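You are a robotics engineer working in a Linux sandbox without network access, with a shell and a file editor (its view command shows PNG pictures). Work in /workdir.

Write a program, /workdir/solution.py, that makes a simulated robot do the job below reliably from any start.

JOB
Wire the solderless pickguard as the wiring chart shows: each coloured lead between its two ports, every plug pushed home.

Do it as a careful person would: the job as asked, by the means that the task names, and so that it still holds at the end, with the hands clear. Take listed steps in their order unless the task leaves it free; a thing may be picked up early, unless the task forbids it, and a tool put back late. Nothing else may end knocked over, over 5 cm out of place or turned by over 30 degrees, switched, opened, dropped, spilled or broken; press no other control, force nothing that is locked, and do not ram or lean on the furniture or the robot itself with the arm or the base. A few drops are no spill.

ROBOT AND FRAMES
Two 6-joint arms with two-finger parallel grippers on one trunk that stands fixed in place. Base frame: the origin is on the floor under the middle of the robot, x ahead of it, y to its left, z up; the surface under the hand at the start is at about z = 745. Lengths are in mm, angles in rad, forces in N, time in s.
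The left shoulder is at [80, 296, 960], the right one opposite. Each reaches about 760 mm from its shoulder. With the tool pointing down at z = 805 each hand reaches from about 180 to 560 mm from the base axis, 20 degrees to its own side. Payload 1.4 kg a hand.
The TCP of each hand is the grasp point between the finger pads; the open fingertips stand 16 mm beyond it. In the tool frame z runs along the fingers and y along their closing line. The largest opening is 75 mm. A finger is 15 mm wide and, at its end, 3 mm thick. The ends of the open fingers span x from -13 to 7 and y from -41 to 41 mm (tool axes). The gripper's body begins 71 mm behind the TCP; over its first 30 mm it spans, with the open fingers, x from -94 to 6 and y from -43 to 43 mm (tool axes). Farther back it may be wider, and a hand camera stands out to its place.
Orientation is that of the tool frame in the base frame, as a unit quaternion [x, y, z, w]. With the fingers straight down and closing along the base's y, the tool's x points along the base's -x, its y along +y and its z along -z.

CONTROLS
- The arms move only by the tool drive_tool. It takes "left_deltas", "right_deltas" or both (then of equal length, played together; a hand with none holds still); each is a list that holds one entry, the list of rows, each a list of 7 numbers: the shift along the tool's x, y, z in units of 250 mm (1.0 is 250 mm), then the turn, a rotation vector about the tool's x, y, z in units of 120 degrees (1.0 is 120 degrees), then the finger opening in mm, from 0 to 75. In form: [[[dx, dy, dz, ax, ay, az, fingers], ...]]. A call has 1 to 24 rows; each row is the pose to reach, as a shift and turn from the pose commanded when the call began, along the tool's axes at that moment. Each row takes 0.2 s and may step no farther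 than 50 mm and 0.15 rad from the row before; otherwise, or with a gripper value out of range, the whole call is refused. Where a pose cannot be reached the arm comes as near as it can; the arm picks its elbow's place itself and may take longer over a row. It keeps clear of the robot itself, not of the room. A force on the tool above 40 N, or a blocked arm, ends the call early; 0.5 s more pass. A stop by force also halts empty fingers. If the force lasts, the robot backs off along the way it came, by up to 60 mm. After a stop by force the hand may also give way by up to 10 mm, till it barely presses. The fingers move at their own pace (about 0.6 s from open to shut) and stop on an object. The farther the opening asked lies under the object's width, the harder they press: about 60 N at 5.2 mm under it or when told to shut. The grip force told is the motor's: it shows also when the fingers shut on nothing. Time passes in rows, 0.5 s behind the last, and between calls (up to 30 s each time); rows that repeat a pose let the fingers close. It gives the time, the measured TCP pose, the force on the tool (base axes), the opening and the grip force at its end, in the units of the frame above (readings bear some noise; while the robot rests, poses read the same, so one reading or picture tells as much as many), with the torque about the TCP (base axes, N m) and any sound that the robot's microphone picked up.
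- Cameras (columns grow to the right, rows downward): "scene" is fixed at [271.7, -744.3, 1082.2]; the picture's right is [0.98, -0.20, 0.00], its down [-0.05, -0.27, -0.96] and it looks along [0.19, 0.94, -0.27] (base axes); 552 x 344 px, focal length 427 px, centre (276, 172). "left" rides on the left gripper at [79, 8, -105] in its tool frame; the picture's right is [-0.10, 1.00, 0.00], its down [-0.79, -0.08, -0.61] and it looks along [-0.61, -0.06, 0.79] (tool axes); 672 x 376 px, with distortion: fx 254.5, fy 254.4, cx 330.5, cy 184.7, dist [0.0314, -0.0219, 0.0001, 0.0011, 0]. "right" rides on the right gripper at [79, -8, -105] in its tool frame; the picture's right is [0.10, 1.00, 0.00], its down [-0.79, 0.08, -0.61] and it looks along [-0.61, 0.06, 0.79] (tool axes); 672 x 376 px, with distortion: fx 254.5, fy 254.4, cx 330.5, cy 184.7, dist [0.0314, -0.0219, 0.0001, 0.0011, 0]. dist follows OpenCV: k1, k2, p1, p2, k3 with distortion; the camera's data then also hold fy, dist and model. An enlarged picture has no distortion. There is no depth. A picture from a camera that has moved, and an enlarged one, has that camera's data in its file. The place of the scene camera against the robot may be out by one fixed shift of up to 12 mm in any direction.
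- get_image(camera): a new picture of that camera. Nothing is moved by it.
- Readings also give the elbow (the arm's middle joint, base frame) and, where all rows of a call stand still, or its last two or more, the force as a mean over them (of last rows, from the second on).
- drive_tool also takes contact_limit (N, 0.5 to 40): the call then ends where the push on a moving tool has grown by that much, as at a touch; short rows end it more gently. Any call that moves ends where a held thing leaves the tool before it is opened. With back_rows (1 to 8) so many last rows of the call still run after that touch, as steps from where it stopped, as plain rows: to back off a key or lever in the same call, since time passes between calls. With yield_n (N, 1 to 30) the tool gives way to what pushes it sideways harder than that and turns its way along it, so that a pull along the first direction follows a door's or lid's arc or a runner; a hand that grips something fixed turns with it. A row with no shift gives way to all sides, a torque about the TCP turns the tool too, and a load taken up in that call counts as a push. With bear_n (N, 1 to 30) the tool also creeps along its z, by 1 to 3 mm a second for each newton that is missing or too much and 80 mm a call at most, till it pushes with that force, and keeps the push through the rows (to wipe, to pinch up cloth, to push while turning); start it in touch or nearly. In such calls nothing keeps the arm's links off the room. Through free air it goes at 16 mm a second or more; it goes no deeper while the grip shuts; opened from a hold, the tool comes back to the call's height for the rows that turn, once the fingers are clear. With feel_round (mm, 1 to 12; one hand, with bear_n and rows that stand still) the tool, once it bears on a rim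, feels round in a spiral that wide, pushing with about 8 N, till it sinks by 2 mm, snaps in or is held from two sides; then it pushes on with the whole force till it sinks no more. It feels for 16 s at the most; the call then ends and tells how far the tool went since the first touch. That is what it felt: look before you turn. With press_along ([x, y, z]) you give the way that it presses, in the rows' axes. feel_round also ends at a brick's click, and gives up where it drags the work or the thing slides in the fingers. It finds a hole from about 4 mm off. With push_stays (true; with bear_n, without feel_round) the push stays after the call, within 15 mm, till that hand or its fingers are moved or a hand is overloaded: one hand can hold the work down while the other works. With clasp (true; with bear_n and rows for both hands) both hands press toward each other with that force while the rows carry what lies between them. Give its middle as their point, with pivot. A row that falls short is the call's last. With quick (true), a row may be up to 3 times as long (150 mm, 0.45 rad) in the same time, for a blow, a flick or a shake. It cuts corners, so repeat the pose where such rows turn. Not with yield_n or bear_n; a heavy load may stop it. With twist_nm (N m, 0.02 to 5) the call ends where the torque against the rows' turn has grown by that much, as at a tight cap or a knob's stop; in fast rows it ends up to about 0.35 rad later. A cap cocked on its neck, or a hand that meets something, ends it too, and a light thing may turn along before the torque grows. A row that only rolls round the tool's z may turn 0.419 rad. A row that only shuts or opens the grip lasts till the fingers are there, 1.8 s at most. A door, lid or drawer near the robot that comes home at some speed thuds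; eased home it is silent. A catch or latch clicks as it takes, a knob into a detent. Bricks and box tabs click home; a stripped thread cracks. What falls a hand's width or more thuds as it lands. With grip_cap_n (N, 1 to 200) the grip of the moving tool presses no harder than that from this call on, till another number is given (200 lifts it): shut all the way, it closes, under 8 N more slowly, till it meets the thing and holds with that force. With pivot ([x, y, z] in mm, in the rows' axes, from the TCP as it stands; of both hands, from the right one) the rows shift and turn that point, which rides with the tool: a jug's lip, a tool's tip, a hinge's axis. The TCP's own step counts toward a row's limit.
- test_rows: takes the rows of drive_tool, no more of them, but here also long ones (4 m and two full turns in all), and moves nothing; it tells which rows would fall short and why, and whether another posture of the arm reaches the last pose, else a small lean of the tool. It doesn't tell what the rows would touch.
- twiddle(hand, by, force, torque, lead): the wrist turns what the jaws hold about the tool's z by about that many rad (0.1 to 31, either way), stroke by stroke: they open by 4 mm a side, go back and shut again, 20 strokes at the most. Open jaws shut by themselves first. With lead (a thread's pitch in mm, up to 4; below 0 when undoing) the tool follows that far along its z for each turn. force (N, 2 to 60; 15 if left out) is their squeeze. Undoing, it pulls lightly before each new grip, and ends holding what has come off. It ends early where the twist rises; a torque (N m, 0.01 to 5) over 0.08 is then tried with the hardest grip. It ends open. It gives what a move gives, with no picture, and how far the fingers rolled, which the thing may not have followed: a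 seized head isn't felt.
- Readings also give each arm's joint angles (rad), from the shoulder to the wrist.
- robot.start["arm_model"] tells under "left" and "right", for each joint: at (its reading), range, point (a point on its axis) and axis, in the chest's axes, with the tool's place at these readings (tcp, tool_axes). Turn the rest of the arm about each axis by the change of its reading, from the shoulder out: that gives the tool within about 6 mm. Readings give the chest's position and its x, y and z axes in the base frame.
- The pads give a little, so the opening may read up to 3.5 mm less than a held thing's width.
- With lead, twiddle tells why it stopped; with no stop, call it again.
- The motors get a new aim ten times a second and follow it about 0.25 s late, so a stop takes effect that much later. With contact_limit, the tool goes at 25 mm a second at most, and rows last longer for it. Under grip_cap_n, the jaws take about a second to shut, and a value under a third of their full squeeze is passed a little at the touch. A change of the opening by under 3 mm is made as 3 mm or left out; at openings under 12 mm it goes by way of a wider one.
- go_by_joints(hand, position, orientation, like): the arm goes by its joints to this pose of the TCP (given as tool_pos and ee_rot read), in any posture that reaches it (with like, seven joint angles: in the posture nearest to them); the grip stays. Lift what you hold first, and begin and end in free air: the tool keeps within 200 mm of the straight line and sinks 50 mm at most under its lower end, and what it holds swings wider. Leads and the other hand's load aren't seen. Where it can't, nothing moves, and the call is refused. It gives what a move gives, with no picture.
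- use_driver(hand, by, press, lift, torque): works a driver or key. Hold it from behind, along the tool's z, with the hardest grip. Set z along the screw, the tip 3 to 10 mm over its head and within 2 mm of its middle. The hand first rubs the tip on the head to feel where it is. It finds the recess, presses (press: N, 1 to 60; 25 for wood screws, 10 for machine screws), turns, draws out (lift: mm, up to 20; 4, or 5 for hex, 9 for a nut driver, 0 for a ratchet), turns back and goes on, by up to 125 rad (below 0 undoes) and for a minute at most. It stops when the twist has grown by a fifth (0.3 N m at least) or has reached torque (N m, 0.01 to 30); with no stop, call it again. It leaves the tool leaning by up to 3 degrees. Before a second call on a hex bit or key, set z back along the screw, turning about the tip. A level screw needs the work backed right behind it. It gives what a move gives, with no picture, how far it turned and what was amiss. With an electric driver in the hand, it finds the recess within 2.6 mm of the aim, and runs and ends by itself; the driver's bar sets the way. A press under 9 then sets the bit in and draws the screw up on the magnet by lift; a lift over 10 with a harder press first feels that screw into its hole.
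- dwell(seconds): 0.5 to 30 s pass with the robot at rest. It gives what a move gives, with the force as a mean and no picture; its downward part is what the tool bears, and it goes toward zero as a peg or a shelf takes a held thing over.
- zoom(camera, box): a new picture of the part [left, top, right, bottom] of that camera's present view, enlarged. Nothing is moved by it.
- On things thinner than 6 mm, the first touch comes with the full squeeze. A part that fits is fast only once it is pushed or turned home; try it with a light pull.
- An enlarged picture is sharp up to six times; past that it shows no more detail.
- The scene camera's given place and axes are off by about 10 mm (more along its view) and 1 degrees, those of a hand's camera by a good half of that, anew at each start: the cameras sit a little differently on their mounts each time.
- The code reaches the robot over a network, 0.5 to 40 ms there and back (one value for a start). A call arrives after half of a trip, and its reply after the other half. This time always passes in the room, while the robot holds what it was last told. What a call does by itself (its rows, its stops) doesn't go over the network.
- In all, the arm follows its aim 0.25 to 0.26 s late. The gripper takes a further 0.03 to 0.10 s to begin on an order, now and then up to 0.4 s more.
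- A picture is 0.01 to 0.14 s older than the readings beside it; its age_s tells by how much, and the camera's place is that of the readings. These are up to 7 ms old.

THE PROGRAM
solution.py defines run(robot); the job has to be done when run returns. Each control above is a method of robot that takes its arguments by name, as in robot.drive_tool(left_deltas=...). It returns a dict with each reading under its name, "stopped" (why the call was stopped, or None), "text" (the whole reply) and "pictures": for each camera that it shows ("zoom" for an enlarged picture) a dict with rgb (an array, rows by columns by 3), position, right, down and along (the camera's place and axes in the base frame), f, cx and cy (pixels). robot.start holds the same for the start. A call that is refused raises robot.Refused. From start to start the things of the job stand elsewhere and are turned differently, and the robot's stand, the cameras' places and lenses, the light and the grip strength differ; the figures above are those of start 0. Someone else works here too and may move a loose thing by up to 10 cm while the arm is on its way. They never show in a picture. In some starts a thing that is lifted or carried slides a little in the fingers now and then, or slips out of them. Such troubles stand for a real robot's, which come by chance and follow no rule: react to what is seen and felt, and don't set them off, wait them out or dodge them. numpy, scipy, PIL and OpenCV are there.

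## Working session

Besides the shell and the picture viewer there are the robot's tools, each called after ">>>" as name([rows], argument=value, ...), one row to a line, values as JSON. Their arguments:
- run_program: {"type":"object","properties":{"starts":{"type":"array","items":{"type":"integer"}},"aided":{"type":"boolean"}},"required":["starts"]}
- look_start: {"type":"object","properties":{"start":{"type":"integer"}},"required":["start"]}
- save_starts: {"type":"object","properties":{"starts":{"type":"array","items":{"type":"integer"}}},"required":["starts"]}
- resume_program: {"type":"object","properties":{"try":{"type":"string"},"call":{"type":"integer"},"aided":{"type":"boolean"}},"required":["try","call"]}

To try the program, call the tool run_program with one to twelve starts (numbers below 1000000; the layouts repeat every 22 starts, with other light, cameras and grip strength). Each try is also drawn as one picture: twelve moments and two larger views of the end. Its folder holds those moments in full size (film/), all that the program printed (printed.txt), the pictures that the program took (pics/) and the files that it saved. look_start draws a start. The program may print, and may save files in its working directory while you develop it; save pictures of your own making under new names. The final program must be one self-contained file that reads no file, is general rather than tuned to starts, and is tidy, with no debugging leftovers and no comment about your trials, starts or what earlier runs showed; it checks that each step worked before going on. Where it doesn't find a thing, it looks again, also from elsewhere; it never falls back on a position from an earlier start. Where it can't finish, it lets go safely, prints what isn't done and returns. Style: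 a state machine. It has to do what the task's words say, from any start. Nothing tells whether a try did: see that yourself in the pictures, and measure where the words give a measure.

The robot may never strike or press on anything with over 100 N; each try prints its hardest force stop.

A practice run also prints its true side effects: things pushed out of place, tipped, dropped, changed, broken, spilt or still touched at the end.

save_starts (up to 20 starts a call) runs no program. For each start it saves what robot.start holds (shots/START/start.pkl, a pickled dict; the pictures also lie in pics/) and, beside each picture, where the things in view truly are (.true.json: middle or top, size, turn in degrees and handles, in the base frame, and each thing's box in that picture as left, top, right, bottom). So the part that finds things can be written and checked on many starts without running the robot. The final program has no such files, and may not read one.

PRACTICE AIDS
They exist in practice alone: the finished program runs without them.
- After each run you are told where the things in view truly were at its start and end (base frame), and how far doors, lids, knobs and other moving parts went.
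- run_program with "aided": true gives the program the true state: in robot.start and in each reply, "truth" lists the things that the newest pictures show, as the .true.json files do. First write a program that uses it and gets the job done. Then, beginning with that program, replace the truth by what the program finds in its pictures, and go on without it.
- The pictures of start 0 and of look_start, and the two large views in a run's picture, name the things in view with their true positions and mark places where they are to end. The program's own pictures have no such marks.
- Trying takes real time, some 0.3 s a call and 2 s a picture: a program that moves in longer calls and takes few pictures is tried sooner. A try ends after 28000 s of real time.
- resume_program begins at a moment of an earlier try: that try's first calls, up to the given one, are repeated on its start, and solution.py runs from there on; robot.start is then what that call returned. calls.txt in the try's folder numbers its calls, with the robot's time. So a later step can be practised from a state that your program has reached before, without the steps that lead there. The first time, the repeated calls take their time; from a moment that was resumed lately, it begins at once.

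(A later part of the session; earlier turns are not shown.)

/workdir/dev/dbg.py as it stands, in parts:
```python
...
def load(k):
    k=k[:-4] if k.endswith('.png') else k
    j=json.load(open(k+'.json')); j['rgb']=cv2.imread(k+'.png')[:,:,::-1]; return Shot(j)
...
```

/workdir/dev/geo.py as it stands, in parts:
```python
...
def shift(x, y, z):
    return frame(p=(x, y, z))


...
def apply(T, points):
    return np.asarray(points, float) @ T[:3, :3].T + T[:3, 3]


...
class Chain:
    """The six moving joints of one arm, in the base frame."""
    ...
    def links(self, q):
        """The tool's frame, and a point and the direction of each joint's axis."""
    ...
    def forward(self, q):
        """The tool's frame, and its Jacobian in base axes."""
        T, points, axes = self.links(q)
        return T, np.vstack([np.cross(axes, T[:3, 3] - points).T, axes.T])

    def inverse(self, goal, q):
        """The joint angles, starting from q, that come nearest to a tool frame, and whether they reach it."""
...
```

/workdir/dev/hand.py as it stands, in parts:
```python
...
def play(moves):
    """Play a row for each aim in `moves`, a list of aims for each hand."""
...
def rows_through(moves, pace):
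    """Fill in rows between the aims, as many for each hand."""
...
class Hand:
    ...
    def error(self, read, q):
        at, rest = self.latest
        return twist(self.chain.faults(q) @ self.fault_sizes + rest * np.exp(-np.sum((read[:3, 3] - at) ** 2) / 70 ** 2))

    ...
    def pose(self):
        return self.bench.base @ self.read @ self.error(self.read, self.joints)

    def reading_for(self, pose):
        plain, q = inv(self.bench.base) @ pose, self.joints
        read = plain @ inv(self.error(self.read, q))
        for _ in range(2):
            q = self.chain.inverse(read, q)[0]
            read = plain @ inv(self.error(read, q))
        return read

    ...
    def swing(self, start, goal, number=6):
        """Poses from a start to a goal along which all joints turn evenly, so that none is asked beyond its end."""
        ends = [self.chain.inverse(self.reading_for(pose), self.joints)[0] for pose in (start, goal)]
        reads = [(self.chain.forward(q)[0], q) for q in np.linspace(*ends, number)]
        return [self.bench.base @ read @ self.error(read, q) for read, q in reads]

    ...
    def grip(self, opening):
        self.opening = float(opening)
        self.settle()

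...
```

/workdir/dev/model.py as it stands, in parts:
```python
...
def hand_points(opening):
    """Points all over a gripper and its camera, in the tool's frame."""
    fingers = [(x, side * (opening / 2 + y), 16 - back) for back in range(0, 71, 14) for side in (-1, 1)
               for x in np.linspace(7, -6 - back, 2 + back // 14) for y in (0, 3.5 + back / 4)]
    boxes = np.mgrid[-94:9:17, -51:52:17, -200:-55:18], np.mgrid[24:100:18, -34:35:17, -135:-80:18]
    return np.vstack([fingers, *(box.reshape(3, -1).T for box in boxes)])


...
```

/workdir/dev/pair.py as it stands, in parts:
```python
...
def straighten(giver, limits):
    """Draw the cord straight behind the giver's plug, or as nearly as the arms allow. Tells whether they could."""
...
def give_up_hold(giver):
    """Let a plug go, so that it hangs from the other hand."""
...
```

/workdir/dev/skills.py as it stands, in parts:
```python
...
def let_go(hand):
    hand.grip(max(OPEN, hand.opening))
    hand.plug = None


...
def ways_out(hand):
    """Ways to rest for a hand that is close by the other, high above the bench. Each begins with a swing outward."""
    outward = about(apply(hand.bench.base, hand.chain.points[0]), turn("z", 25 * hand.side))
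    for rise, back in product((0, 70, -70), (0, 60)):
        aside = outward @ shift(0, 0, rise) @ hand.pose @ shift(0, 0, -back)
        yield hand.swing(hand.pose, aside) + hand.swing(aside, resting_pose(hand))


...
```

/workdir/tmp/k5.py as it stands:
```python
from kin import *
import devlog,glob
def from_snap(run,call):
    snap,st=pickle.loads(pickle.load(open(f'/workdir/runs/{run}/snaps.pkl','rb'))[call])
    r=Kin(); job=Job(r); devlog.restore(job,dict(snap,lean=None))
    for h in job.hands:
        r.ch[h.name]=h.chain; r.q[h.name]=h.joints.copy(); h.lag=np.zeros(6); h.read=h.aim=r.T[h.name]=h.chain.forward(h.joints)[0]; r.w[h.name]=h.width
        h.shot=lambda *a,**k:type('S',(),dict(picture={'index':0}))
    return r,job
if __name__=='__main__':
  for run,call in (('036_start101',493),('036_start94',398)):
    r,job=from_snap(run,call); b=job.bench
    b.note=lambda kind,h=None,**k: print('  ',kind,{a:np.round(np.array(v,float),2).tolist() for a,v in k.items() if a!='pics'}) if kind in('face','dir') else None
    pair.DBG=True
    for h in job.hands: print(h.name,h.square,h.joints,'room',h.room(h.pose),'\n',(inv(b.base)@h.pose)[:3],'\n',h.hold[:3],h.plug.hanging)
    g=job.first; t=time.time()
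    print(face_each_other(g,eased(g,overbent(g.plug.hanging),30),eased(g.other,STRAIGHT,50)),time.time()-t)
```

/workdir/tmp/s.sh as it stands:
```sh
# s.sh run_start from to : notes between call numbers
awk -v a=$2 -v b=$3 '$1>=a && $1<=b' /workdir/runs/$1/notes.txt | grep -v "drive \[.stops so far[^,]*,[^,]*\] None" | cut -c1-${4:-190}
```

```bash
cd /workdir; for s in 123 145 167 189 116; do echo; echo $s; grep -E "=====|TROUBLE|arrange|face|release|no way|spread|sunk|drive" runs/037_start$s/notes.txt | grep -v "LOCATE\|SURVEY\|CALIB" | cut -c1-230 | head -40; done
```

```text
123
9 t5.9 ===== CHOOSE None [] real 14 cpu 2
9 t5.9 ===== TAKE purple ['VOLUME OUT', 'JACK SIG'] real 14 cpu 2
18 t13.2 ===== TAKE purple ['VOLUME OUT', 'JACK SIG'] real 26 cpu 3
26 t18.6 ===== TAKE purple ['VOLUME OUT', 'JACK SIG'] real 37 cpu 4
26 t18.6 ===== FETCH purple ['VOLUME OUT', 'JACK SIG'] real 37 cpu 4
43 t48.0 ===== LIFT purple ['VOLUME OUT', 'JACK SIG'] real 122 cpu 24
45 t53.3 ===== CATCH purple ['VOLUME OUT', 'JACK SIG'] real 131 cpu 24
48 t62.1 l      no way u=[ 0.67  0.04 -0.74] looks=1
51 t87.5 ===== CATCH purple ['VOLUME OUT', 'JACK SIG'] real 238 cpu 42
55 t98.4 l      arrange u=[ 0.51 -0.06 -0.86] tool=[1. 0. 0.] pads=[ 0. -1. -0.] score=1.17 at=[ 450. -110. 1250.] turn=0.0 rise=0.0 n=6
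65 t154.2 ===== EXCHANGE purple ['VOLUME OUT', 'JACK SIG'] real 450 cpu 86
67 t167.9 l      face cost=239.6 along=[-0.47  0.88  0.  ] leaving=[0.89 0.02 0.46] n=18
67 t167.9 l      release limit=0
85 t189.3 ===== CATCH purple ['VOLUME OUT', 'JACK SIG'] real 546 cpu 92
88 t195.6 l      no way u=[ 0.91 -0.03  0.41] looks=1
91 t219.9 ===== CATCH purple ['VOLUME OUT', 'JACK SIG'] real 648 cpu 109
95 t230.7 l      arrange u=[0.93 0.01 0.38] tool=[ 0. -1.  0.] pads=[ 0. -0. -1.] score=1.09 at=[ 405.  -95. 1090.] turn=15.0 rise=0.0 n=50
105 t287.4 ===== EXCHANGE purple ['VOLUME OUT', 'JACK SIG'] real 899 cpu 162
107 t307.6 l      face cost=60.66 along=[ 0.02  0.5  -0.87] leaving=[ 0.97 -0.24 -0.09] n=29
107 t307.6 l      release limit=15
126 t332.0 l drive ['stopped in row 7 (left hand): the force on the tool passed its limit at 57 N (the readings are from after the stop); the commanded pose is now the measured one'] stopped in row 7 (left hand): the force on the 
126 t332.0 !!!!! TROUBLE stopped in row 7 (left hand): the force on the tool passed its limit at 57 N (the readings are from after the stop); the commanded pose is now the measured one
127 t332.0 ===== RECOVER purple ['VOLUME OUT', 'JACK SIG'] real 992 cpu 174
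132 t340.4 ===== LIFT purple ['VOLUME OUT', 'JACK SIG'] real 1002 cpu 174
132 t340.4 ===== CATCH purple ['VOLUME OUT', 'JACK SIG'] real 1002 cpu 174
135 t347.5 l      no way u=[ 0.97 -0.13  0.18] looks=1
138 t368.7 ===== CATCH purple ['VOLUME OUT', 'JACK SIG'] real 1053 cpu 188
153 t404.6 ===== LOWER purple ['VOLUME OUT', 'JACK SIG'] real 1128 cpu 200
158 t409.4 ===== SEAT purple ['VOLUME OUT', 'JACK SIG'] real 1148 cpu 201
169 t423.3 l drive ['heard: snap'] None F [-0.6  0.7 13.4] w 10.9
173 t425.4 l      sunk nose=[-0.37 -0.21 -7.37] F=[-0.1  1.3  8.7]
175 t429.3 ===== SEAT purple ['VOLUME OUT', 'JACK SIG'] real 1195 cpu 202
185 t446.6 r drive ['heard: snap'] None F [-2.1 -1.9 10.6] w 10.9
190 t449.6 r      sunk nose=[ 0.26  0.02 -7.36] F=[ 0.8  1.1 11.9]
192 t452.6 ===== CHOOSE purple ['VOLUME OUT', 'JACK SIG'] real 1243 cpu 203
192 t452.6 ===== CHECK None ['VOLUME OUT', 'JACK SIG'] real 1243 cpu 203
198 t455.2 ===== CHOOSE None ['VOLUME OUT', 'JACK SIG'] real 1250 cpu 204
198 t455.2 ===== FINISH None ['VOLUME OUT', 'JACK SIG'] real 1250 cpu 204

145
9 t5.9 ===== CHOOSE None [] real 13 cpu 2
9 t5.9 ===== TAKE purple ['VOLUME OUT', 'JACK SIG'] real 13 cpu 2
18 t13.4 ===== TAKE purple ['VOLUME OUT', 'JACK SIG'] real 26 cpu 3
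26 t18.7 ===== TAKE purple ['VOLUME OUT', 'JACK SIG'] real 36 cpu 4
26 t18.7 ===== FETCH purple ['VOLUME OUT', 'JACK SIG'] real 36 cpu 4
45 t52.7 ===== LIFT purple ['VOLUME OUT', 'JACK SIG'] real 138 cpu 27
47 t58.0 ===== CATCH purple ['VOLUME OUT', 'JACK SIG'] real 147 cpu 27
50 t66.5 l      no way u=[ 0.68  0.03 -0.73] looks=1
53 t91.9 ===== CATCH purple ['VOLUME OUT', 'JACK SIG'] real 254 cpu 45
57 t102.7 l      arrange u=[ 0.51 -0.07 -0.86] tool=[1. 0. 0.] pads=[ 0. -1. -0.] score=1.17 at=[ 450. -110. 1250.] turn=0.0 rise=0.0 n=6
69 t162.7 ===== EXCHANGE purple ['VOLUME OUT', 'JACK SIG'] real 475 cpu 91
71 t175.8 l      face cost=239.32 along=[-0.47  0.88  0.  ] leaving=[0.89 0.02 0.46] n=17
71 t175.8 l      release limit=0
88 t196.1 ===== CATCH purple ['VOLUME OUT', 'JACK SIG'] real 564 cpu 96
91 t202.3 l      no way u=[ 0.92 -0.02  0.4 ] looks=1
94 t227.9 ===== CATCH purple ['VOLUME OUT', 'JACK SIG'] real 681 cpu 115
98 t238.8 l      arrange u=[0.94 0.05 0.34] tool=[ 0. -1.  0.] pads=[ 0. -0. -1.] score=1.09 at=[ 405.  -95. 1090.] turn=0.0 rise=0.0 n=51
108 t295.6 ===== EXCHANGE purple ['VOLUME OUT', 'JACK SIG'] real 938 cpu 167
110 t315.3 l      face cost=63.94 along=[ 0.27  0.42 -0.87] leaving=[ 0.97 -0.26 -0.04] n=23
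110 t315.3 l      release limit=15
130 t340.6 ===== CATCH purple ['VOLUME OUT', 'JACK SIG'] real 1030 cpu 178
133 t348.3 l      no way u=[ 0.98 -0.14  0.14] looks=1
136 t369.4 ===== CATCH purple ['VOLUME OUT', 'JACK SIG'] real 1091 cpu 192
151 t405.4 ===== LOWER purple ['VOLUME OUT', 'JACK SIG'] real 1174 cpu 205
156 t410.5 ===== SEAT purple ['VOLUME OUT', 'JACK SIG'] real 1196 cpu 206
166 t424.8 l drive ['heard: snap'] None F [-1.4  1.8 19.4] w 10.8
169 t425.7 l      sunk nose=[-0.32 -0.11 -7.57] F=[-2.6  2.3  6.7]
171 t429.1 ===== SEAT purple ['VOLUME OUT', 'JACK SIG'] real 1245 cpu 207
183 t448.2 r drive ['heard: snap'] None F [ 0.1  0.3 19.7] w 10.8
186 t449.1 r      sunk nose=[ 0.06  0.09 -7.31] F=[-3.4 -1.6  5.2]
188 t452.1 ===== CHOOSE purple ['VOLUME OUT', 'JACK SIG'] real 1302 cpu 208
188 t452.1 ===== CHECK None ['VOLUME OUT', 'JACK SIG'] real 1302 cpu 208
194 t454.6 ===== CHOOSE None ['VOLUME OUT', 'JACK SIG'] real 1311 cpu 208
194 t454.6 ===== FINISH None ['VOLUME OUT', 'JACK SIG'] real 1311 cpu 208

167
9 t5.7 ===== CHOOSE None [] real 12 cpu 2
9 t5.7 ===== TAKE purple ['VOLUME OUT', 'JACK SIG'] real 12 cpu 2
18 t13.3 ===== TAKE purple ['VOLUME OUT', 'JACK SIG'] real 24 cpu 3
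26 t18.6 ===== TAKE purple ['VOLUME OUT', 'JACK SIG'] real 34 cpu 4
26 t18.6 ===== FETCH purple ['VOLUME OUT', 'JACK SIG'] real 34 cpu 4
43 t48.6 ===== LIFT purple ['VOLUME OUT', 'JACK SIG'] real 125 cpu 25
45 t54.1 ===== CATCH purple ['VOLUME OUT', 'JACK SIG'] real 136 cpu 25
48 t62.6 l      no way u=[ 0.52 -0.04 -0.85] looks=1
51 t89.1 ===== CATCH purple ['VOLUME OUT', 'JACK SIG'] real 230 cpu 45
55 t100.0 l      arrange u=[ 0.51 -0.06 -0.86] tool=[1. 0. 0.] pads=[ 0. -1. -0.] score=1.16 at=[ 450. -110. 1250.] turn=0.0 rise=0.0 n=6
67 t159.4 ===== EXCHANGE purple ['VOLUME OUT', 'JACK SIG'] real 470 cpu 94
69 t173.6 l      face cost=239.89 along=[-0.47  0.88  0.  ] leaving=[0.89 0.02 0.46] n=15
69 t173.6 l      release limit=0
86 t193.7 ===== CATCH purple ['VOLUME OUT', 'JACK SIG'] real 556 cpu 101
89 t200.0 l      no way u=[ 0.91 -0.04  0.42] looks=1
92 t225.0 ===== CATCH purple ['VOLUME OUT', 'JACK SIG'] real 652 cpu 119
96 t236.0 l      arrange u=[ 0.93 -0.01  0.37] tool=[ 0. -1.  0.] pads=[ 0. -0. -1.] score=1.1 at=[ 405.  -95. 1090.] turn=15.0 rise=0.0 n=51
106 t292.1 ===== EXCHANGE purple ['VOLUME OUT', 'JACK SIG'] real 880 cpu 174
108 t312.6 l      face cost=68.08 along=[ 0.02  0.5  -0.87] leaving=[ 0.97 -0.25 -0.06] n=26
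108 t312.6 l      release limit=15
128 t336.0 ===== CATCH purple ['VOLUME OUT', 'JACK SIG'] real 983 cpu 186
131 t342.9 l      no way u=[ 0.97 -0.19  0.12] looks=1
134 t365.7 ===== CATCH purple ['VOLUME OUT', 'JACK SIG'] real 1041 cpu 202
151 t404.9 ===== LOWER purple ['VOLUME OUT', 'JACK SIG'] real 1132 cpu 217
156 t410.1 ===== SEAT purple ['VOLUME OUT', 'JACK SIG'] real 1151 cpu 218
165 t423.2 l drive ['heard: snap'] None F [-1.6  2.2 12.7] w 10.8
169 t425.1 l      sunk nose=[-0.54 -0.23 -7.05] F=[-2.6  1.7  5.7]
171 t428.4 ===== SEAT purple ['VOLUME OUT', 'JACK SIG'] real 1201 cpu 219
182 t446.6 r drive ['heard: snap'] None F [-1.2 -0.7 15.1] w 10.8
186 t448.6 r      sunk nose=[ 0.72  0.05 -8.03] F=[-1.  -0.3  8.8]
188 t451.6 ===== CHOOSE purple ['VOLUME OUT', 'JACK SIG'] real 1256 cpu 220
188 t451.6 ===== CHECK None ['VOLUME OUT', 'JACK SIG'] real 1256 cpu 220
194 t454.1 ===== CHOOSE None ['VOLUME OUT', 'JACK SIG'] real 1264 cpu 220
194 t454.1 ===== FINISH None ['VOLUME OUT', 'JACK SIG'] real 1264 cpu 220

189
9 t6.1 ===== CHOOSE None [] real 13 cpu 2
9 t6.1 ===== TAKE purple ['VOLUME OUT', 'JACK SIG'] real 13 cpu 2
18 t13.7 ===== TAKE purple ['VOLUME OUT', 'JACK SIG'] real 24 cpu 3
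26 t19.1 ===== TAKE purple ['VOLUME OUT', 'JACK SIG'] real 34 cpu 4
26 t19.1 ===== FETCH purple ['VOLUME OUT', 'JACK SIG'] real 34 cpu 4
45 t53.7 ===== LIFT purple ['VOLUME OUT', 'JACK SIG'] real 136 cpu 27
47 t59.0 ===== CATCH purple ['VOLUME OUT', 'JACK SIG'] real 144 cpu 27
50 t67.5 l      no way u=[ 0.52 -0.04 -0.86] looks=1
53 t94.7 ===== CATCH purple ['VOLUME OUT', 'JACK SIG'] real 256 cpu 47
57 t105.5 l      arrange u=[ 0.51 -0.06 -0.86] tool=[1. 0. 0.] pads=[ 0. -1. -0.] score=1.17 at=[ 450. -110. 1250.] turn=0.0 rise=0.0 n=6
67 t162.0 ===== EXCHANGE purple ['VOLUME OUT', 'JACK SIG'] real 479 cpu 95
69 t175.4 l      face cost=239.35 along=[-0.47  0.88  0.  ] leaving=[0.89 0.02 0.46] n=18
69 t175.4 l      release limit=0
86 t195.9 ===== CATCH purple ['VOLUME OUT', 'JACK SIG'] real 572 cpu 101
89 t202.2 l      no way u=[ 0.9  -0.03  0.43] looks=1
92 t227.6 ===== CATCH purple ['VOLUME OUT', 'JACK SIG'] real 680 cpu 119
96 t238.6 l      arrange u=[0.93 0.01 0.37] tool=[ 0. -1.  0.] pads=[ 0. -0. -1.] score=1.09 at=[ 405.  -95. 1090.] turn=15.0 rise=0.0 n=50
106 t295.6 ===== EXCHANGE purple ['VOLUME OUT', 'JACK SIG'] real 949 cpu 175
108 t316.2 l      face cost=59.18 along=[ 0.02  0.5  -0.87] leaving=[ 0.96 -0.26 -0.09] n=27
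108 t316.2 l      release limit=15
127 t339.8 ===== CATCH purple ['VOLUME OUT', 'JACK SIG'] real 1055 cpu 187
130 t346.7 l      no way u=[ 0.98 -0.15  0.14] looks=1
133 t369.5 ===== CATCH purple ['VOLUME OUT', 'JACK SIG'] real 1115 cpu 203
148 t406.6 ===== LOWER purple ['VOLUME OUT', 'JACK SIG'] real 1205 cpu 217
153 t411.6 ===== SEAT purple ['VOLUME OUT', 'JACK SIG'] real 1223 cpu 218
163 t425.7 l drive ['heard: snap'] None F [-2.5  2.3 19. ] w 10.8
166 t426.7 l      sunk nose=[ 0.24 -0.18 -7.32] F=[-1.4  1.5  6.9]
168 t430.5 ===== SEAT purple ['VOLUME OUT', 'JACK SIG'] real 1270 cpu 219
179 t449.1 r drive ['heard: snap'] None F [-0.9  0.2 15.9] w 10.8
183 t451.0 r      sunk nose=[-0.14 -0.01 -7.38] F=[-0.3 -0.2 11.2]
185 t454.0 ===== CHOOSE purple ['VOLUME OUT', 'JACK SIG'] real 1335 cpu 220
185 t454.0 ===== CHECK None ['VOLUME OUT', 'JACK SIG'] real 1335 cpu 220
191 t456.5 ===== CHOOSE None ['VOLUME OUT', 'JACK SIG'] real 1344 cpu 220
191 t456.5 ===== FINISH None ['VOLUME OUT', 'JACK SIG'] real 1344 cpu 220

116
9 t6.0 ===== CHOOSE None [] real 15 cpu 2
9 t6.0 ===== TAKE red ['SELECTOR B', 'BRIDGE'] real 15 cpu 2
20 t15.9 ===== TAKE red ['SELECTOR B', 'BRIDGE'] real 30 cpu 4
33 t30.0 ===== LIFT red ['SELECTOR B', 'BRIDGE'] real 49 cpu 5
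35 t35.7 ===== CATCH red ['SELECTOR B', 'BRIDGE'] real 58 cpu 5
38 t43.8 r      no way u=[ 0.35 -0.79  0.5 ] looks=1
42 t68.7 ===== CATCH red ['SELECTOR B', 'BRIDGE'] real 140 cpu 21
46 t78.8 r      arrange u=[ 0.36 -0.83  0.44] tool=[ 0.87  0.   -0.5 ] pads=[0. 1. 0.] score=1.02 at=[ 405.   95. 1090.] turn=-45.0 rise=0.0 n=60
57 t136.8 ===== EXCHANGE red ['SELECTOR B', 'BRIDGE'] real 399 cpu 71
58 t148.8 r      face cost=94.7 along=[-0.01 -0.77 -0.64] leaving=[0.96 0.28 0.02] n=111
58 t148.8 r      release limit=0
78 t172.6 ===== CATCH red ['SELECTOR B', 'BRIDGE'] real 478 cpu 78
81 t179.3 r      arrange u=[0.98 0.14 0.11] tool=[ 0.34  0.   -0.94] pads=[0. 1. 0.] score=1.16 at=[ 470.  110. 1180.] turn=0.0 rise=0.0 n=121
92 t222.0 ===== EXCHANGE red ['SELECTOR B', 'BRIDGE'] real 600 cpu 104
93 t238.9 l      face cost=70.83 along=[0.51 0.86 0.  ] leaving=[ 1.    0.   -0.09] n=28
93 t238.9 l      release limit=15
114 t264.1 ===== CATCH red ['SELECTOR B', 'BRIDGE'] real 726 cpu 117
117 t272.4 l      arrange u=[ 1.   -0.08 -0.  ] tool=[ 0.34  0.   -0.94] pads=[0. 1. 0.] score=0.83 at=[ 470. -110. 1180.] turn=-60.0 rise=0.0 n=1
128 t317.1 ===== LOWER red ['SELECTOR B', 'BRIDGE'] real 901 cpu 142
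133 t322.0 ===== SEAT red ['SELECTOR B', 'BRIDGE'] real 917 cpu 143
144 t337.1 r drive ['heard: snap'] None F [-2.5 -1.  22.1] w 10.9
147 t338.2 r      sunk nose=[ 0.73  0.07 -7.32] F=[-3.4 -1.9  6.7]
149 t342.1 ===== SEAT red ['SELECTOR B', 'BRIDGE'] real 962 cpu 144
160 t361.2 l drive ['heard: snap'] None F [-3.3  2.7 10.7] w 10.9
164 t362.9 l      sunk nose=[ 0.81 -0.1  -7.03] F=[-1.7  1.1 14.5]
166 t365.9 ===== CHOOSE red ['SELECTOR B', 'BRIDGE'] real 1016 cpu 145
166 t365.9 ===== CHECK None ['SELECTOR B', 'BRIDGE'] real 1016 cpu 145
172 t368.2 ===== CHOOSE None ['SELECTOR B', 'BRIDGE'] real 1023 cpu 146
172 t368.2 ===== FINISH None ['SELECTOR B', 'BRIDGE'] real 1023 cpu 146
```

```bash
cd /workdir; cat tmp/k1.log | cut -c1-200
```

```text
l back (1, 0, 0.17) 0 ok gap 13 far 136  11s 
      face cost=66.93 along=[0.5  0.87 0.  ] leaving=[ 1.    0.   -0.09] n=29.0 
      release limit=15.0
r back (1, 0, 0.17) 0 ok gap 13 far 136  10s 
      face cost=66.94 along=[ 0.5  -0.87  0.  ] leaving=[ 1.    0.   -0.09] n=22.0 
      release limit=15.0
l back (0.6, 0.7, 0.4) 0 ok gap 17 far 134  15s 
      arrange tool=[ 0.47  0.   -0.88] pads=[0. 1. 0.] score=0.99 at=[ 405.   95. 1090.] turn=0.0 rise=0.0 n=81.0 
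      face cost=83.2 along=[0.5  0.87 0.  ] leaving=[0.99 0.   0.17] n=17.0 
      release limit=0.0
r top0 (0.7, 0, -0.7) 0 FAIL the left hand cannot reach where it is to go gap 108 far 0  69s 
      second look  
      arrange tool=[ 0. -1.  0.] pads=[ 0. -0. -1.] score=0.88 at=[ 450. -110. 1250.] turn=45.0 rise=34.0 n=17.0
r sq (0.7, 0, -0.7) 30 ok gap 23 far 131  116s 
      second look  
      arrange tool=[ 0. -1.  0.] pads=[ 0. -0. -1.] score=1.02 at=[ 405.  -95. 1090.] turn=15.0 rise=0.0 n=18.0 
      face cost=30.88 along=[ 0.    0.5  -0.87] leaving=[ 0.89 -0.    0.46] n=42.0 
      release limit=0.0
l sq (0.2, 0.95, 0) 0 ok gap 30 far 138  137s 
      second look  
      arrange tool=[0. 0. 1.] pads=[0. 1. 0.] score=1.01 at=[ 470.  110. 1180.] turn=0.0 rise=0.0 n=97.0 
      face cost=163.81 along=[ 0. -1.  0.] leaving=[0.96 0.28 0.02] n=33.0 
      release limit=0.0
l sq (0.2, -0.95, 0) 0 ok gap 42 far 137  113s 
      second look  
      arrange tool=[0.5  0.   0.87] pads=[ 0. -1. -0.] score=1.08 at=[ 450.  110. 1250.] turn=0.0 rise=0.0 n=110.0 
      face cost=41.56 along=[ 0.   -0.77 -0.64] leaving=[ 0.96 -0.29  0.04] n=47.0 
      release limit=0.0
l side (1, 0, 0.17) 90 ok gap 23 far 124  77s 
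      second look  
      arrange tool=[0. 1. 0.] pads=[ 0.  0. -1.] score=1.15 at=[ 450.  110. 1250.] turn=0.0 rise=0.0 n=25.0 
      face cost=130.02 along=[ 0.5  -0.87  0.  ] leaving=[ 0.95 -0.02  0.31] n=15.0 
      release limit=15.0
r side (0.5, 0.5, -0.7) 90 ok gap 72 far 124  119s 
      second look  
      arrange tool=[1. 0. 0.] pads=[ 0. -1. -0.] score=1.1 at=[ 420. -110. 1330.] turn=0.0 rise=17.0 n=63.0 
      arrange tool=[1. 0. 0.] pads=[ 0. -1. -0.] score=1.16 at=[ 450. -110. 1250.] turn=15.0 rise=0.0 n=53.0 
      face cost=71.33 along=[-0.5   0.87  0.  ] leaving=[ 0.89 -0.11  0.44] n=20.0 
      release limit=0.0
l sq (1, 0, 0.17) 180 FAIL the red plug hangs out of reach gap 140 far 0  58s 
      second look 
l sq (0, 0, -1) 0 ok gap 77 far 136  61s 
      second look  
      arrange tool=[1. 0. 0.] pads=[0. 1. 0.] score=1.2 at=[ 470.  110. 1180.] turn=0.0 rise=0.0 n=84.0 
      face cost=42.04 along=[-0.5  -0.87  0.  ] leaving=[ 0.99 -0.12 -0.12] n=22.0 
      release limit=0.0
l sq (0.1, 0, 1) 0 FAIL the red plug hangs out of reach gap 140 far 0  99s 
      second look 
```

```bash
cd /workdir/tmp; ./s.sh 037_start123 104 128 250; sed -n 122,130p ../runs/037_start123/calls.txt | cut -c1-300; cat > k9.py <<'E'
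from k5 import *
r,job=from_snap('037_start123',105); b=job.bench
pair.tauten=lambda h,a:None
go0=handmod.play
def watch():
    P={h:h.bench.base@r.T[h.name]@h.error(r.T[h.name],r.q[h.name]) for h in job.hands}
    if not all(h.plug for h in P):
        h=job.hands[0]; pts=apply(P[h],hand_points(r.w['left'])); print('gap %.0f'%gap(*((P[h],r.w[h.name]) for h in P)),r.T['left'][:3,3],r.T['left'][:3,2],r.q['left'],'lowest',pts[pts[:,2].argmin()])
r.watch=watch
give_up_hold(job.first)
E
OMP_NUM_THREADS=1 python k9.py; RUN=037 python mo.py 3 1 0 123:$(grep -E "tight|SCENE" ../runs/037_start123/notes.txt | tail -2 | grep -oE "(pics=\[[0-9, ]+\]|SCENE [0-9]+)" | grep -oE "[0-9]+" | paste -sd,)
```

```text
104 t284.4 l     loose  [  42.02 -154.15  339.34] up [-51.98   0.01] yaw 3 share 0.76 249 [37] merit 1.23 off 1 deg [-0.08  0.55 -0.55]
105 t287.4 ===== EXCHANGE purple ['VOLUME OUT', 'JACK SIG'] real 899 cpu 162
107 t307.6 l      face cost=60.66 along=[ 0.02  0.5  -0.87] leaving=[ 0.97 -0.24 -0.09] n=29
107 t307.6 l      release limit=15
109 t309.7 l      taut pull=-0.35 F=[-0.6  0.3  0. ] G=[-0.6 -1.5 -1.3] apart=129.14
110 t310.6 l      taut pull=-0.17 F=[-0.2  0.   0.2] G=[-0.4 -1.8 -1.5] apart=132.27
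111 t311.5 l      taut pull=0.5 F=[-0.4 -1.5  0.4] G=[-0.7 -1.3 -1.7] apart=137.38
112 t312.5 l      taut pull=-0.0 F=[ 1.4 -0.7  0.2] G=[ 0.1 -1.3 -1.2] apart=141.23
113 t313.4 l      taut pull=0.21 F=[-0.5 -0.1  0.5] G=[-0.8 -0.9 -1.5] apart=144.56
114 t314.4 l      taut pull=0.28 F=[ 0.8 -0.4  0.4] G=[-0.6 -1.1 -1.7] apart=147.69
115 t315.3 l      taut pull=1.09 F=[ 0.4 -0.7  1.9] G=[-0.5 -0.4 -1.5] apart=148.93
116 t316.3 l      taut pull=1.5 F=[-1.  -1.3  1.6] G=[-1.  -0.4 -2.4] apart=150.12
117 t317.2 l      taut pull=1.93 F=[-0.1 -2.1  2.1] G=[-1.   0.7 -1.8] apart=151.53
118 t318.1 l      taut pull=3.2 F=[-0.2 -2.1  3.9] G=[-0.5  1.1 -2.7] apart=152.42
120 t318.1 l      tight pics=[38, 39]
126 t332.0 l drive ['stopped in row 7 (left hand): the force on the tool passed its limit at 57 N (the readings are from after the stop); the commanded pose is now the measured one'] stopped in row 7 (left hand): the force on the tool passed its limi
126 t332.0 !!!!! TROUBLE stopped in row 7 (left hand): the force on the tool passed its limit at 57 N (the readings are from after the stop); the commanded pose is now the measured one
127 t332.0 SCENE 40
127 t332.0 ===== RECOVER purple ['VOLUME OUT', 'JACK SIG'] real 992 cpu 174
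122 321.2 s drive_tool
123 322.4 s drive_tool
124 324.4 s drive_tool
125 330.3 s drive_tool
126 332.0 s drive_tool
127 332.1 s zoom
128 333.2 s drive_tool
129 334.3 s drive_tool
130 335.5 s drive_tool
gap 54 [ 446.66   34.99 1061.02] [-0.2  -0.95 -0.25] [ 0.27  0.59  1.08  1.22  0.26 -1.27] lowest [ 64.74  94.54 248.34]
gap 60 [ 453.84   41.08 1063.31] [-0.19 -0.95 -0.24] [ 0.26  0.62  1.02  1.28  0.25 -1.34] lowest [ 74.16 100.22 249.58]
gap 66 [ 460.58   47.37 1065.55] [-0.18 -0.95 -0.24] [ 0.24  0.65  0.96  1.34  0.25 -1.41] lowest [ 83.14 106.07 250.84]
gap 73 [ 466.87   53.84 1067.75] [-0.18 -0.95 -0.24] [ 0.22  0.68  0.9   1.41  0.25 -1.47] lowest [ 91.69 112.1  252.12]
gap 79 [ 472.72   60.47 1069.92] [-0.17 -0.96 -0.24] [ 0.2   0.71  0.84  1.47  0.24 -1.54] lowest [ 99.78 118.27 253.42]
gap 86 [ 478.1    67.25 1072.02] [-0.16 -0.96 -0.24] [ 0.19  0.74  0.78  1.54  0.24 -1.61] lowest [107.4  124.58 254.72]
gap 86 [ 478.1    67.25 1072.02] [-0.16 -0.96 -0.24] [ 0.19  0.74  0.78  1.54  0.24 -1.61] lowest [107.4  124.58 254.72]
gap 102 [ 487.56   84.92 1071.93] [-0.12 -0.96 -0.24] [ 0.15  0.73  0.79  1.52  0.24 -1.6 ] lowest [112.42 142.39 254.72]
gap 118 [ 497.02  102.59 1071.83] [-0.08 -0.97 -0.24] [ 0.1   0.73  0.8   1.51  0.24 -1.59] lowest [117.42 160.   254.72]
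gap 134 [ 504.98  121.03 1071.75] [-0.03 -0.97 -0.24] [ 0.06  0.73  0.8   1.5   0.24 -1.59] lowest [120.94 178.18 254.72]
gap 150 [ 512.95  139.46 1071.66] [ 0.01 -0.97 -0.24] [ 0.02  0.73  0.81  1.49  0.24 -1.58] lowest [124.47 196.17 254.71]
gap 166 [ 519.35  158.54 1071.59] [ 0.05 -0.97 -0.24] [-0.02  0.72  0.81  1.48  0.24 -1.57] lowest [126.46 214.61 254.71]
gap 182 [ 525.75  177.61 1071.52] [ 0.09 -0.97 -0.24] [-0.06  0.72  0.82  1.47  0.25 -1.56] lowest [128.47 232.86 254.71]
gap 199 [ 530.54  197.19 1071.46] [ 0.13 -0.96 -0.24] [-0.1   0.72  0.82  1.46  0.25 -1.55] lowest [128.92 251.42 254.71]
gap 215 [ 535.33  216.78 1071.4 ] [ 0.18 -0.95 -0.24] [-0.14  0.71  0.83  1.45  0.25 -1.54] lowest [129.41 269.79 254.7 ]
gap 231 [ 538.46  236.73 1071.35] [ 0.22 -0.95 -0.24] [-0.19  0.71  0.83  1.44  0.25 -1.54] lowest [128.3  288.34 254.7 ]
gap 247 [ 541.6   256.68 1071.3 ] [ 0.26 -0.94 -0.24] [-0.23  0.71  0.84  1.43  0.25 -1.53] lowest [127.26 306.71 254.7 ]
gap 247 [ 541.6   256.68 1071.3 ] [ 0.26 -0.94 -0.24] [-0.23  0.71  0.84  1.43  0.25 -1.53] lowest [127.26 306.71 254.7 ]
gap 241 [ 530.83  258.12 1067.12] [ 0.27 -0.92 -0.3 ] [-0.22  0.64  0.92  1.38  0.31 -1.44] lowest [108.44 309.92 257.99]
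gap 234 [ 520.05  259.56 1062.94] [ 0.27 -0.89 -0.36] [-0.22  0.6   0.99  1.36  0.37 -1.37] lowest [ 90.05 312.53 261.82]
gap 229 [ 509.27  260.99 1058.77] [ 0.27 -0.87 -0.41] [-0.21  0.56  1.03  1.35  0.44 -1.3 ] lowest [ 72.18 314.53 266.16]
gap 223 [ 498.5   262.43 1054.59] [ 0.27 -0.84 -0.47] [-0.2   0.52  1.07  1.35  0.5  -1.24] lowest [118.79 338.95 267.86]
gap 218 [ 486.67  265.34 1050.72] [ 0.28 -0.81 -0.52] [-0.2   0.47  1.14  1.32  0.56 -1.16] lowest [ 98.38 343.2  269.92]
gap 214 [ 474.83  268.25 1046.85] [ 0.29 -0.77 -0.57] [-0.2   0.42  1.2   1.3   0.63 -1.09] lowest [ 78.26 346.76 272.46]
gap 210 [ 463.    271.16 1042.98] [ 0.29 -0.73 -0.62] [-0.19  0.38  1.25  1.28  0.69 -1.03] lowest [ 58.49 349.62 275.47]
gap 207 [ 451.17  274.07 1039.1 ] [ 0.28 -0.69 -0.67] [-0.18  0.34  1.3   1.28  0.75 -0.96] lowest [ 39.15 351.8  278.88]
gap 205 [ 438.91  277.83 1035.25] [ 0.3  -0.64 -0.71] [-0.18  0.28  1.37  1.25  0.82 -0.89] lowest [ 88.83 241.93 276.23]
gap 204 [ 426.64  281.59 1031.39] [ 0.3  -0.59 -0.75] [-0.17  0.24  1.43  1.23  0.88 -0.81] lowest [ 75.1  247.86 272.  ]
gap 204 [ 414.38  285.35 1027.54] [ 0.3  -0.54 -0.78] [-0.17  0.19  1.48  1.21  0.94 -0.75] lowest [ 61.19 253.7  267.88]
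gap 204 [ 402.12  289.12 1023.68] [ 0.3  -0.49 -0.82] [-0.16  0.15  1.53  1.2   1.01 -0.68] lowest [ 47.14 259.43 263.9 ]
gap 207 [ 390.01  293.37 1019.44] [ 0.31 -0.44 -0.84] [-0.16  0.1   1.59  1.18  1.07 -0.61] lowest [ 33.33 265.65 259.98]
gap 210 [ 377.9   297.61 1015.19] [ 0.31 -0.38 -0.87] [-0.15  0.05  1.65  1.15  1.13 -0.54] lowest [ 19.38 271.71 256.16]
gap 213 [ 365.8   301.86 1010.95] [ 0.31 -0.32 -0.89] [-0.14  0.01  1.71  1.14  1.2  -0.47] lowest [  5.3  277.61 252.42]
gap 216 [ 353.69  306.11 1006.7 ] [ 0.31 -0.26 -0.91] [-0.14 -0.03  1.75  1.13  1.26 -0.4 ] lowest [ -8.89 283.32 248.77]
gap 218 [ 342.26  310.75 1001.74] [ 0.32 -0.2  -0.93] [-0.13 -0.08  1.82  1.1   1.32 -0.33] lowest [-22.26 289.26 244.69]
gap 221 [330.83 315.39 996.78] [ 0.32 -0.14 -0.94] [-0.13 -0.13  1.88  1.08  1.39 -0.26] lowest [-35.72 295.   240.64]
gap 223 [319.39 320.03 991.81] [ 0.32 -0.08 -0.94] [-0.12 -0.18  1.93  1.06  1.45 -0.19] lowest [-49.26 300.52 236.61]
gap 224 [307.96 324.67 986.85] [ 0.32 -0.02 -0.95] [-0.12 -0.22  1.98  1.05  1.52 -0.12] lowest [-64.64 258.05 232.61]
```

View /workdir/tmp/m.png

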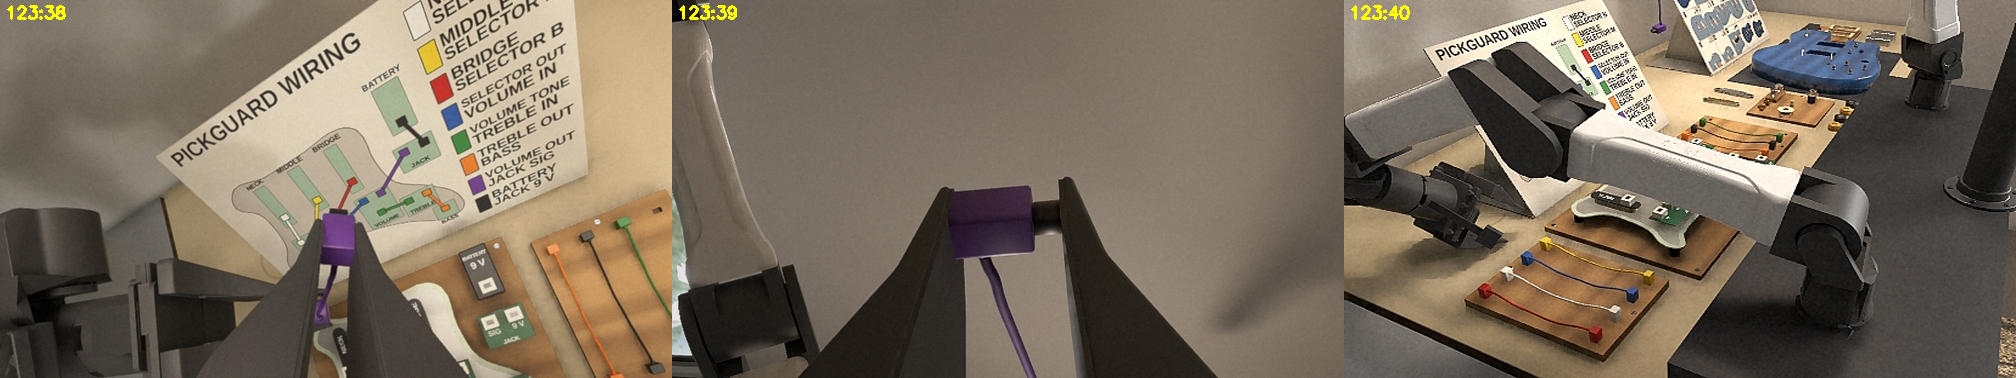

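```bash
cd /workdir/tmp; cat > k10.py <<'E'
from k5 import *
r,job=from_snap('037_start123',105); b=job.bench
ev=pickle.load(open('/workdir/runs/037_start123/log.pkl','rb'))
e=[e for e in ev if e['kind']=='tight'][-1]; along=[e for e in ev if e['kind']=='face'][-1]['along']
pair.tauten=lambda h,a:None
straighten(job.first,(15,))
h=job.first; print(h.joints,e['joints'])
r.q['left']=h.joints=e['joints'].copy(); h.read=h.aim=r.T['left']=h.chain.forward(h.joints)[0]
play(rows_through({h:[shift(*(h.read[:3,:3]@h.pose[:3,:3].T@along*-25))@h.aim]},5)); h.grip(54); let_go(h)
print(h.joints); goal=h.pose@shift(0,0,-40); print(h.chain.inverse(h.reading_for(goal),h.joints))
h.go(h.swing(h.pose,goal),pace=10); print(h.joints,h.pose[:3,3])
for w in ways_out(h): print(w[5][:3,3], min(p[2,3] for p in w))
E
OMP_NUM_THREADS=1 python k10.py
```

```text
[ 0.27  0.59  1.08  1.22  0.26 -1.27] [ 0.24  0.6   1.18  1.24  0.22 -1.42]
[ 0.26  0.58  1.12  1.19  0.23 -1.3 ]
(array([ 0.18,  0.74,  0.82,  1.54,  0.21, -1.69]), False)
[ 0.18  0.74  0.82  1.54  0.21 -1.69] [109.88  22.62 325.53]
[172.6  215.37 325.51] -147.49642212686135
[220.44 292.94 366.96] -147.49642212686135
[215.42 224.47 409.77] -147.49642212686135
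[219.11 293.15 447.74] -147.49642212686135
[172.59 215.37 255.51] -147.49642212686135
[202.23 287.75 268.18] -147.49642212686135
```

```bash
cd /workdir/tmp; python - <<'E'
from kin import *
import glob
np.set_printoptions(precision=3,suppress=True,linewidth=200)
for f in sorted(glob.glob('/workdir/shots/*/start.pkl'))[:2]:
  S=pickle.load(open(f,'rb'))
  for n in('left','right'):
    c=Chain(S['arm_model'][n],S); T,p,a=c.links(np.array([0,0,np.pi/2,0,np.pi/2,0])); print(n,c.low,c.high); print(np.c_[p,a]); print(T[:3])
E
```

```text
left [-2.583 -1.536  0.035 -1.536  0.035 -2.059] [3.019 2.059 3.054 1.536 3.107 2.059]
[[  60.12   299.876  919.3      0.       0.      -1.   ]
 [  80.164  299.851  960.2      0.       1.       0.   ]
 [  80.134  299.854 1224.198    0.       1.      -0.   ]
 [ 325.121  299.803 1284.174    0.       1.      -0.   ]
 [ 399.122  299.805 1323.674    0.      -0.       1.   ]
 [ 434.423  299.775 1284.168   -1.       0.      -0.   ]]
[[   0.       0.       1.     565.456]
 [   0.       1.      -0.     299.655]
 [  -1.       0.       0.    1240.161]]
right [-2.583 -1.536  0.035 -1.536  0.035 -2.059] [3.019 2.059 3.054 1.536 3.107 2.059]
[[  59.88  -300.124  919.3      0.       0.       1.   ]
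 [  79.891 -300.122  960.2      0.       1.       0.   ]
 [  79.906 -300.133 1224.203    0.       1.      -0.   ]
 [ 324.894 -300.278 1284.176    0.       1.      -0.   ]
 [ 398.868 -300.221 1323.663   -0.       0.      -1.   ]
 [ 434.196 -300.302 1284.192    1.      -0.001   -0.   ]]
[[  -0.       0.001    1.     565.22 ]
 [  -0.       1.      -0.001 -300.384]
 [  -1.      -0.      -0.    1240.16 ]]
left [-2.583 -1.536  0.035 -1.536  0.035 -2.059] [3.019 2.059 3.054 1.536 3.107 2.059]
[[  59.92   299.976  919.1      0.       0.      -1.   ]
 [  79.92   299.986  960.       0.       1.       0.   ]
 [  79.869  299.978 1224.027    0.       1.       0.   ]
 [ 324.899  299.907 1284.026    0.       1.      -0.   ]
 [ 398.91   299.861 1323.509   -0.       0.       1.   ]
 [ 434.2    299.87  1284.04    -1.       0.      -0.   ]]
[[   0.       0.       1.     565.19 ]
 [   0.       1.      -0.     299.808]
 [  -1.       0.       0.    1240.005]]
right [-2.583 -1.536  0.035 -1.536  0.035 -2.059] [3.019 2.059 3.054 1.536 3.107 2.059]
[[  59.68  -300.024  919.1      0.       0.       1.   ]
 [  79.662 -300.014  960.       0.       1.       0.   ]
 [  79.716 -299.999 1223.957    0.       1.      -0.   ]
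 [ 324.708 -300.11  1284.025    0.       1.      -0.   ]
 [ 398.698 -300.164 1323.512    0.      -0.      -1.   ]
 [ 434.01  -300.19  1283.977    1.      -0.       0.   ]]
[[   0.       0.       1.     565.011]
 [   0.       1.      -0.    -300.157]
 [  -1.       0.       0.    1240.069]]
```

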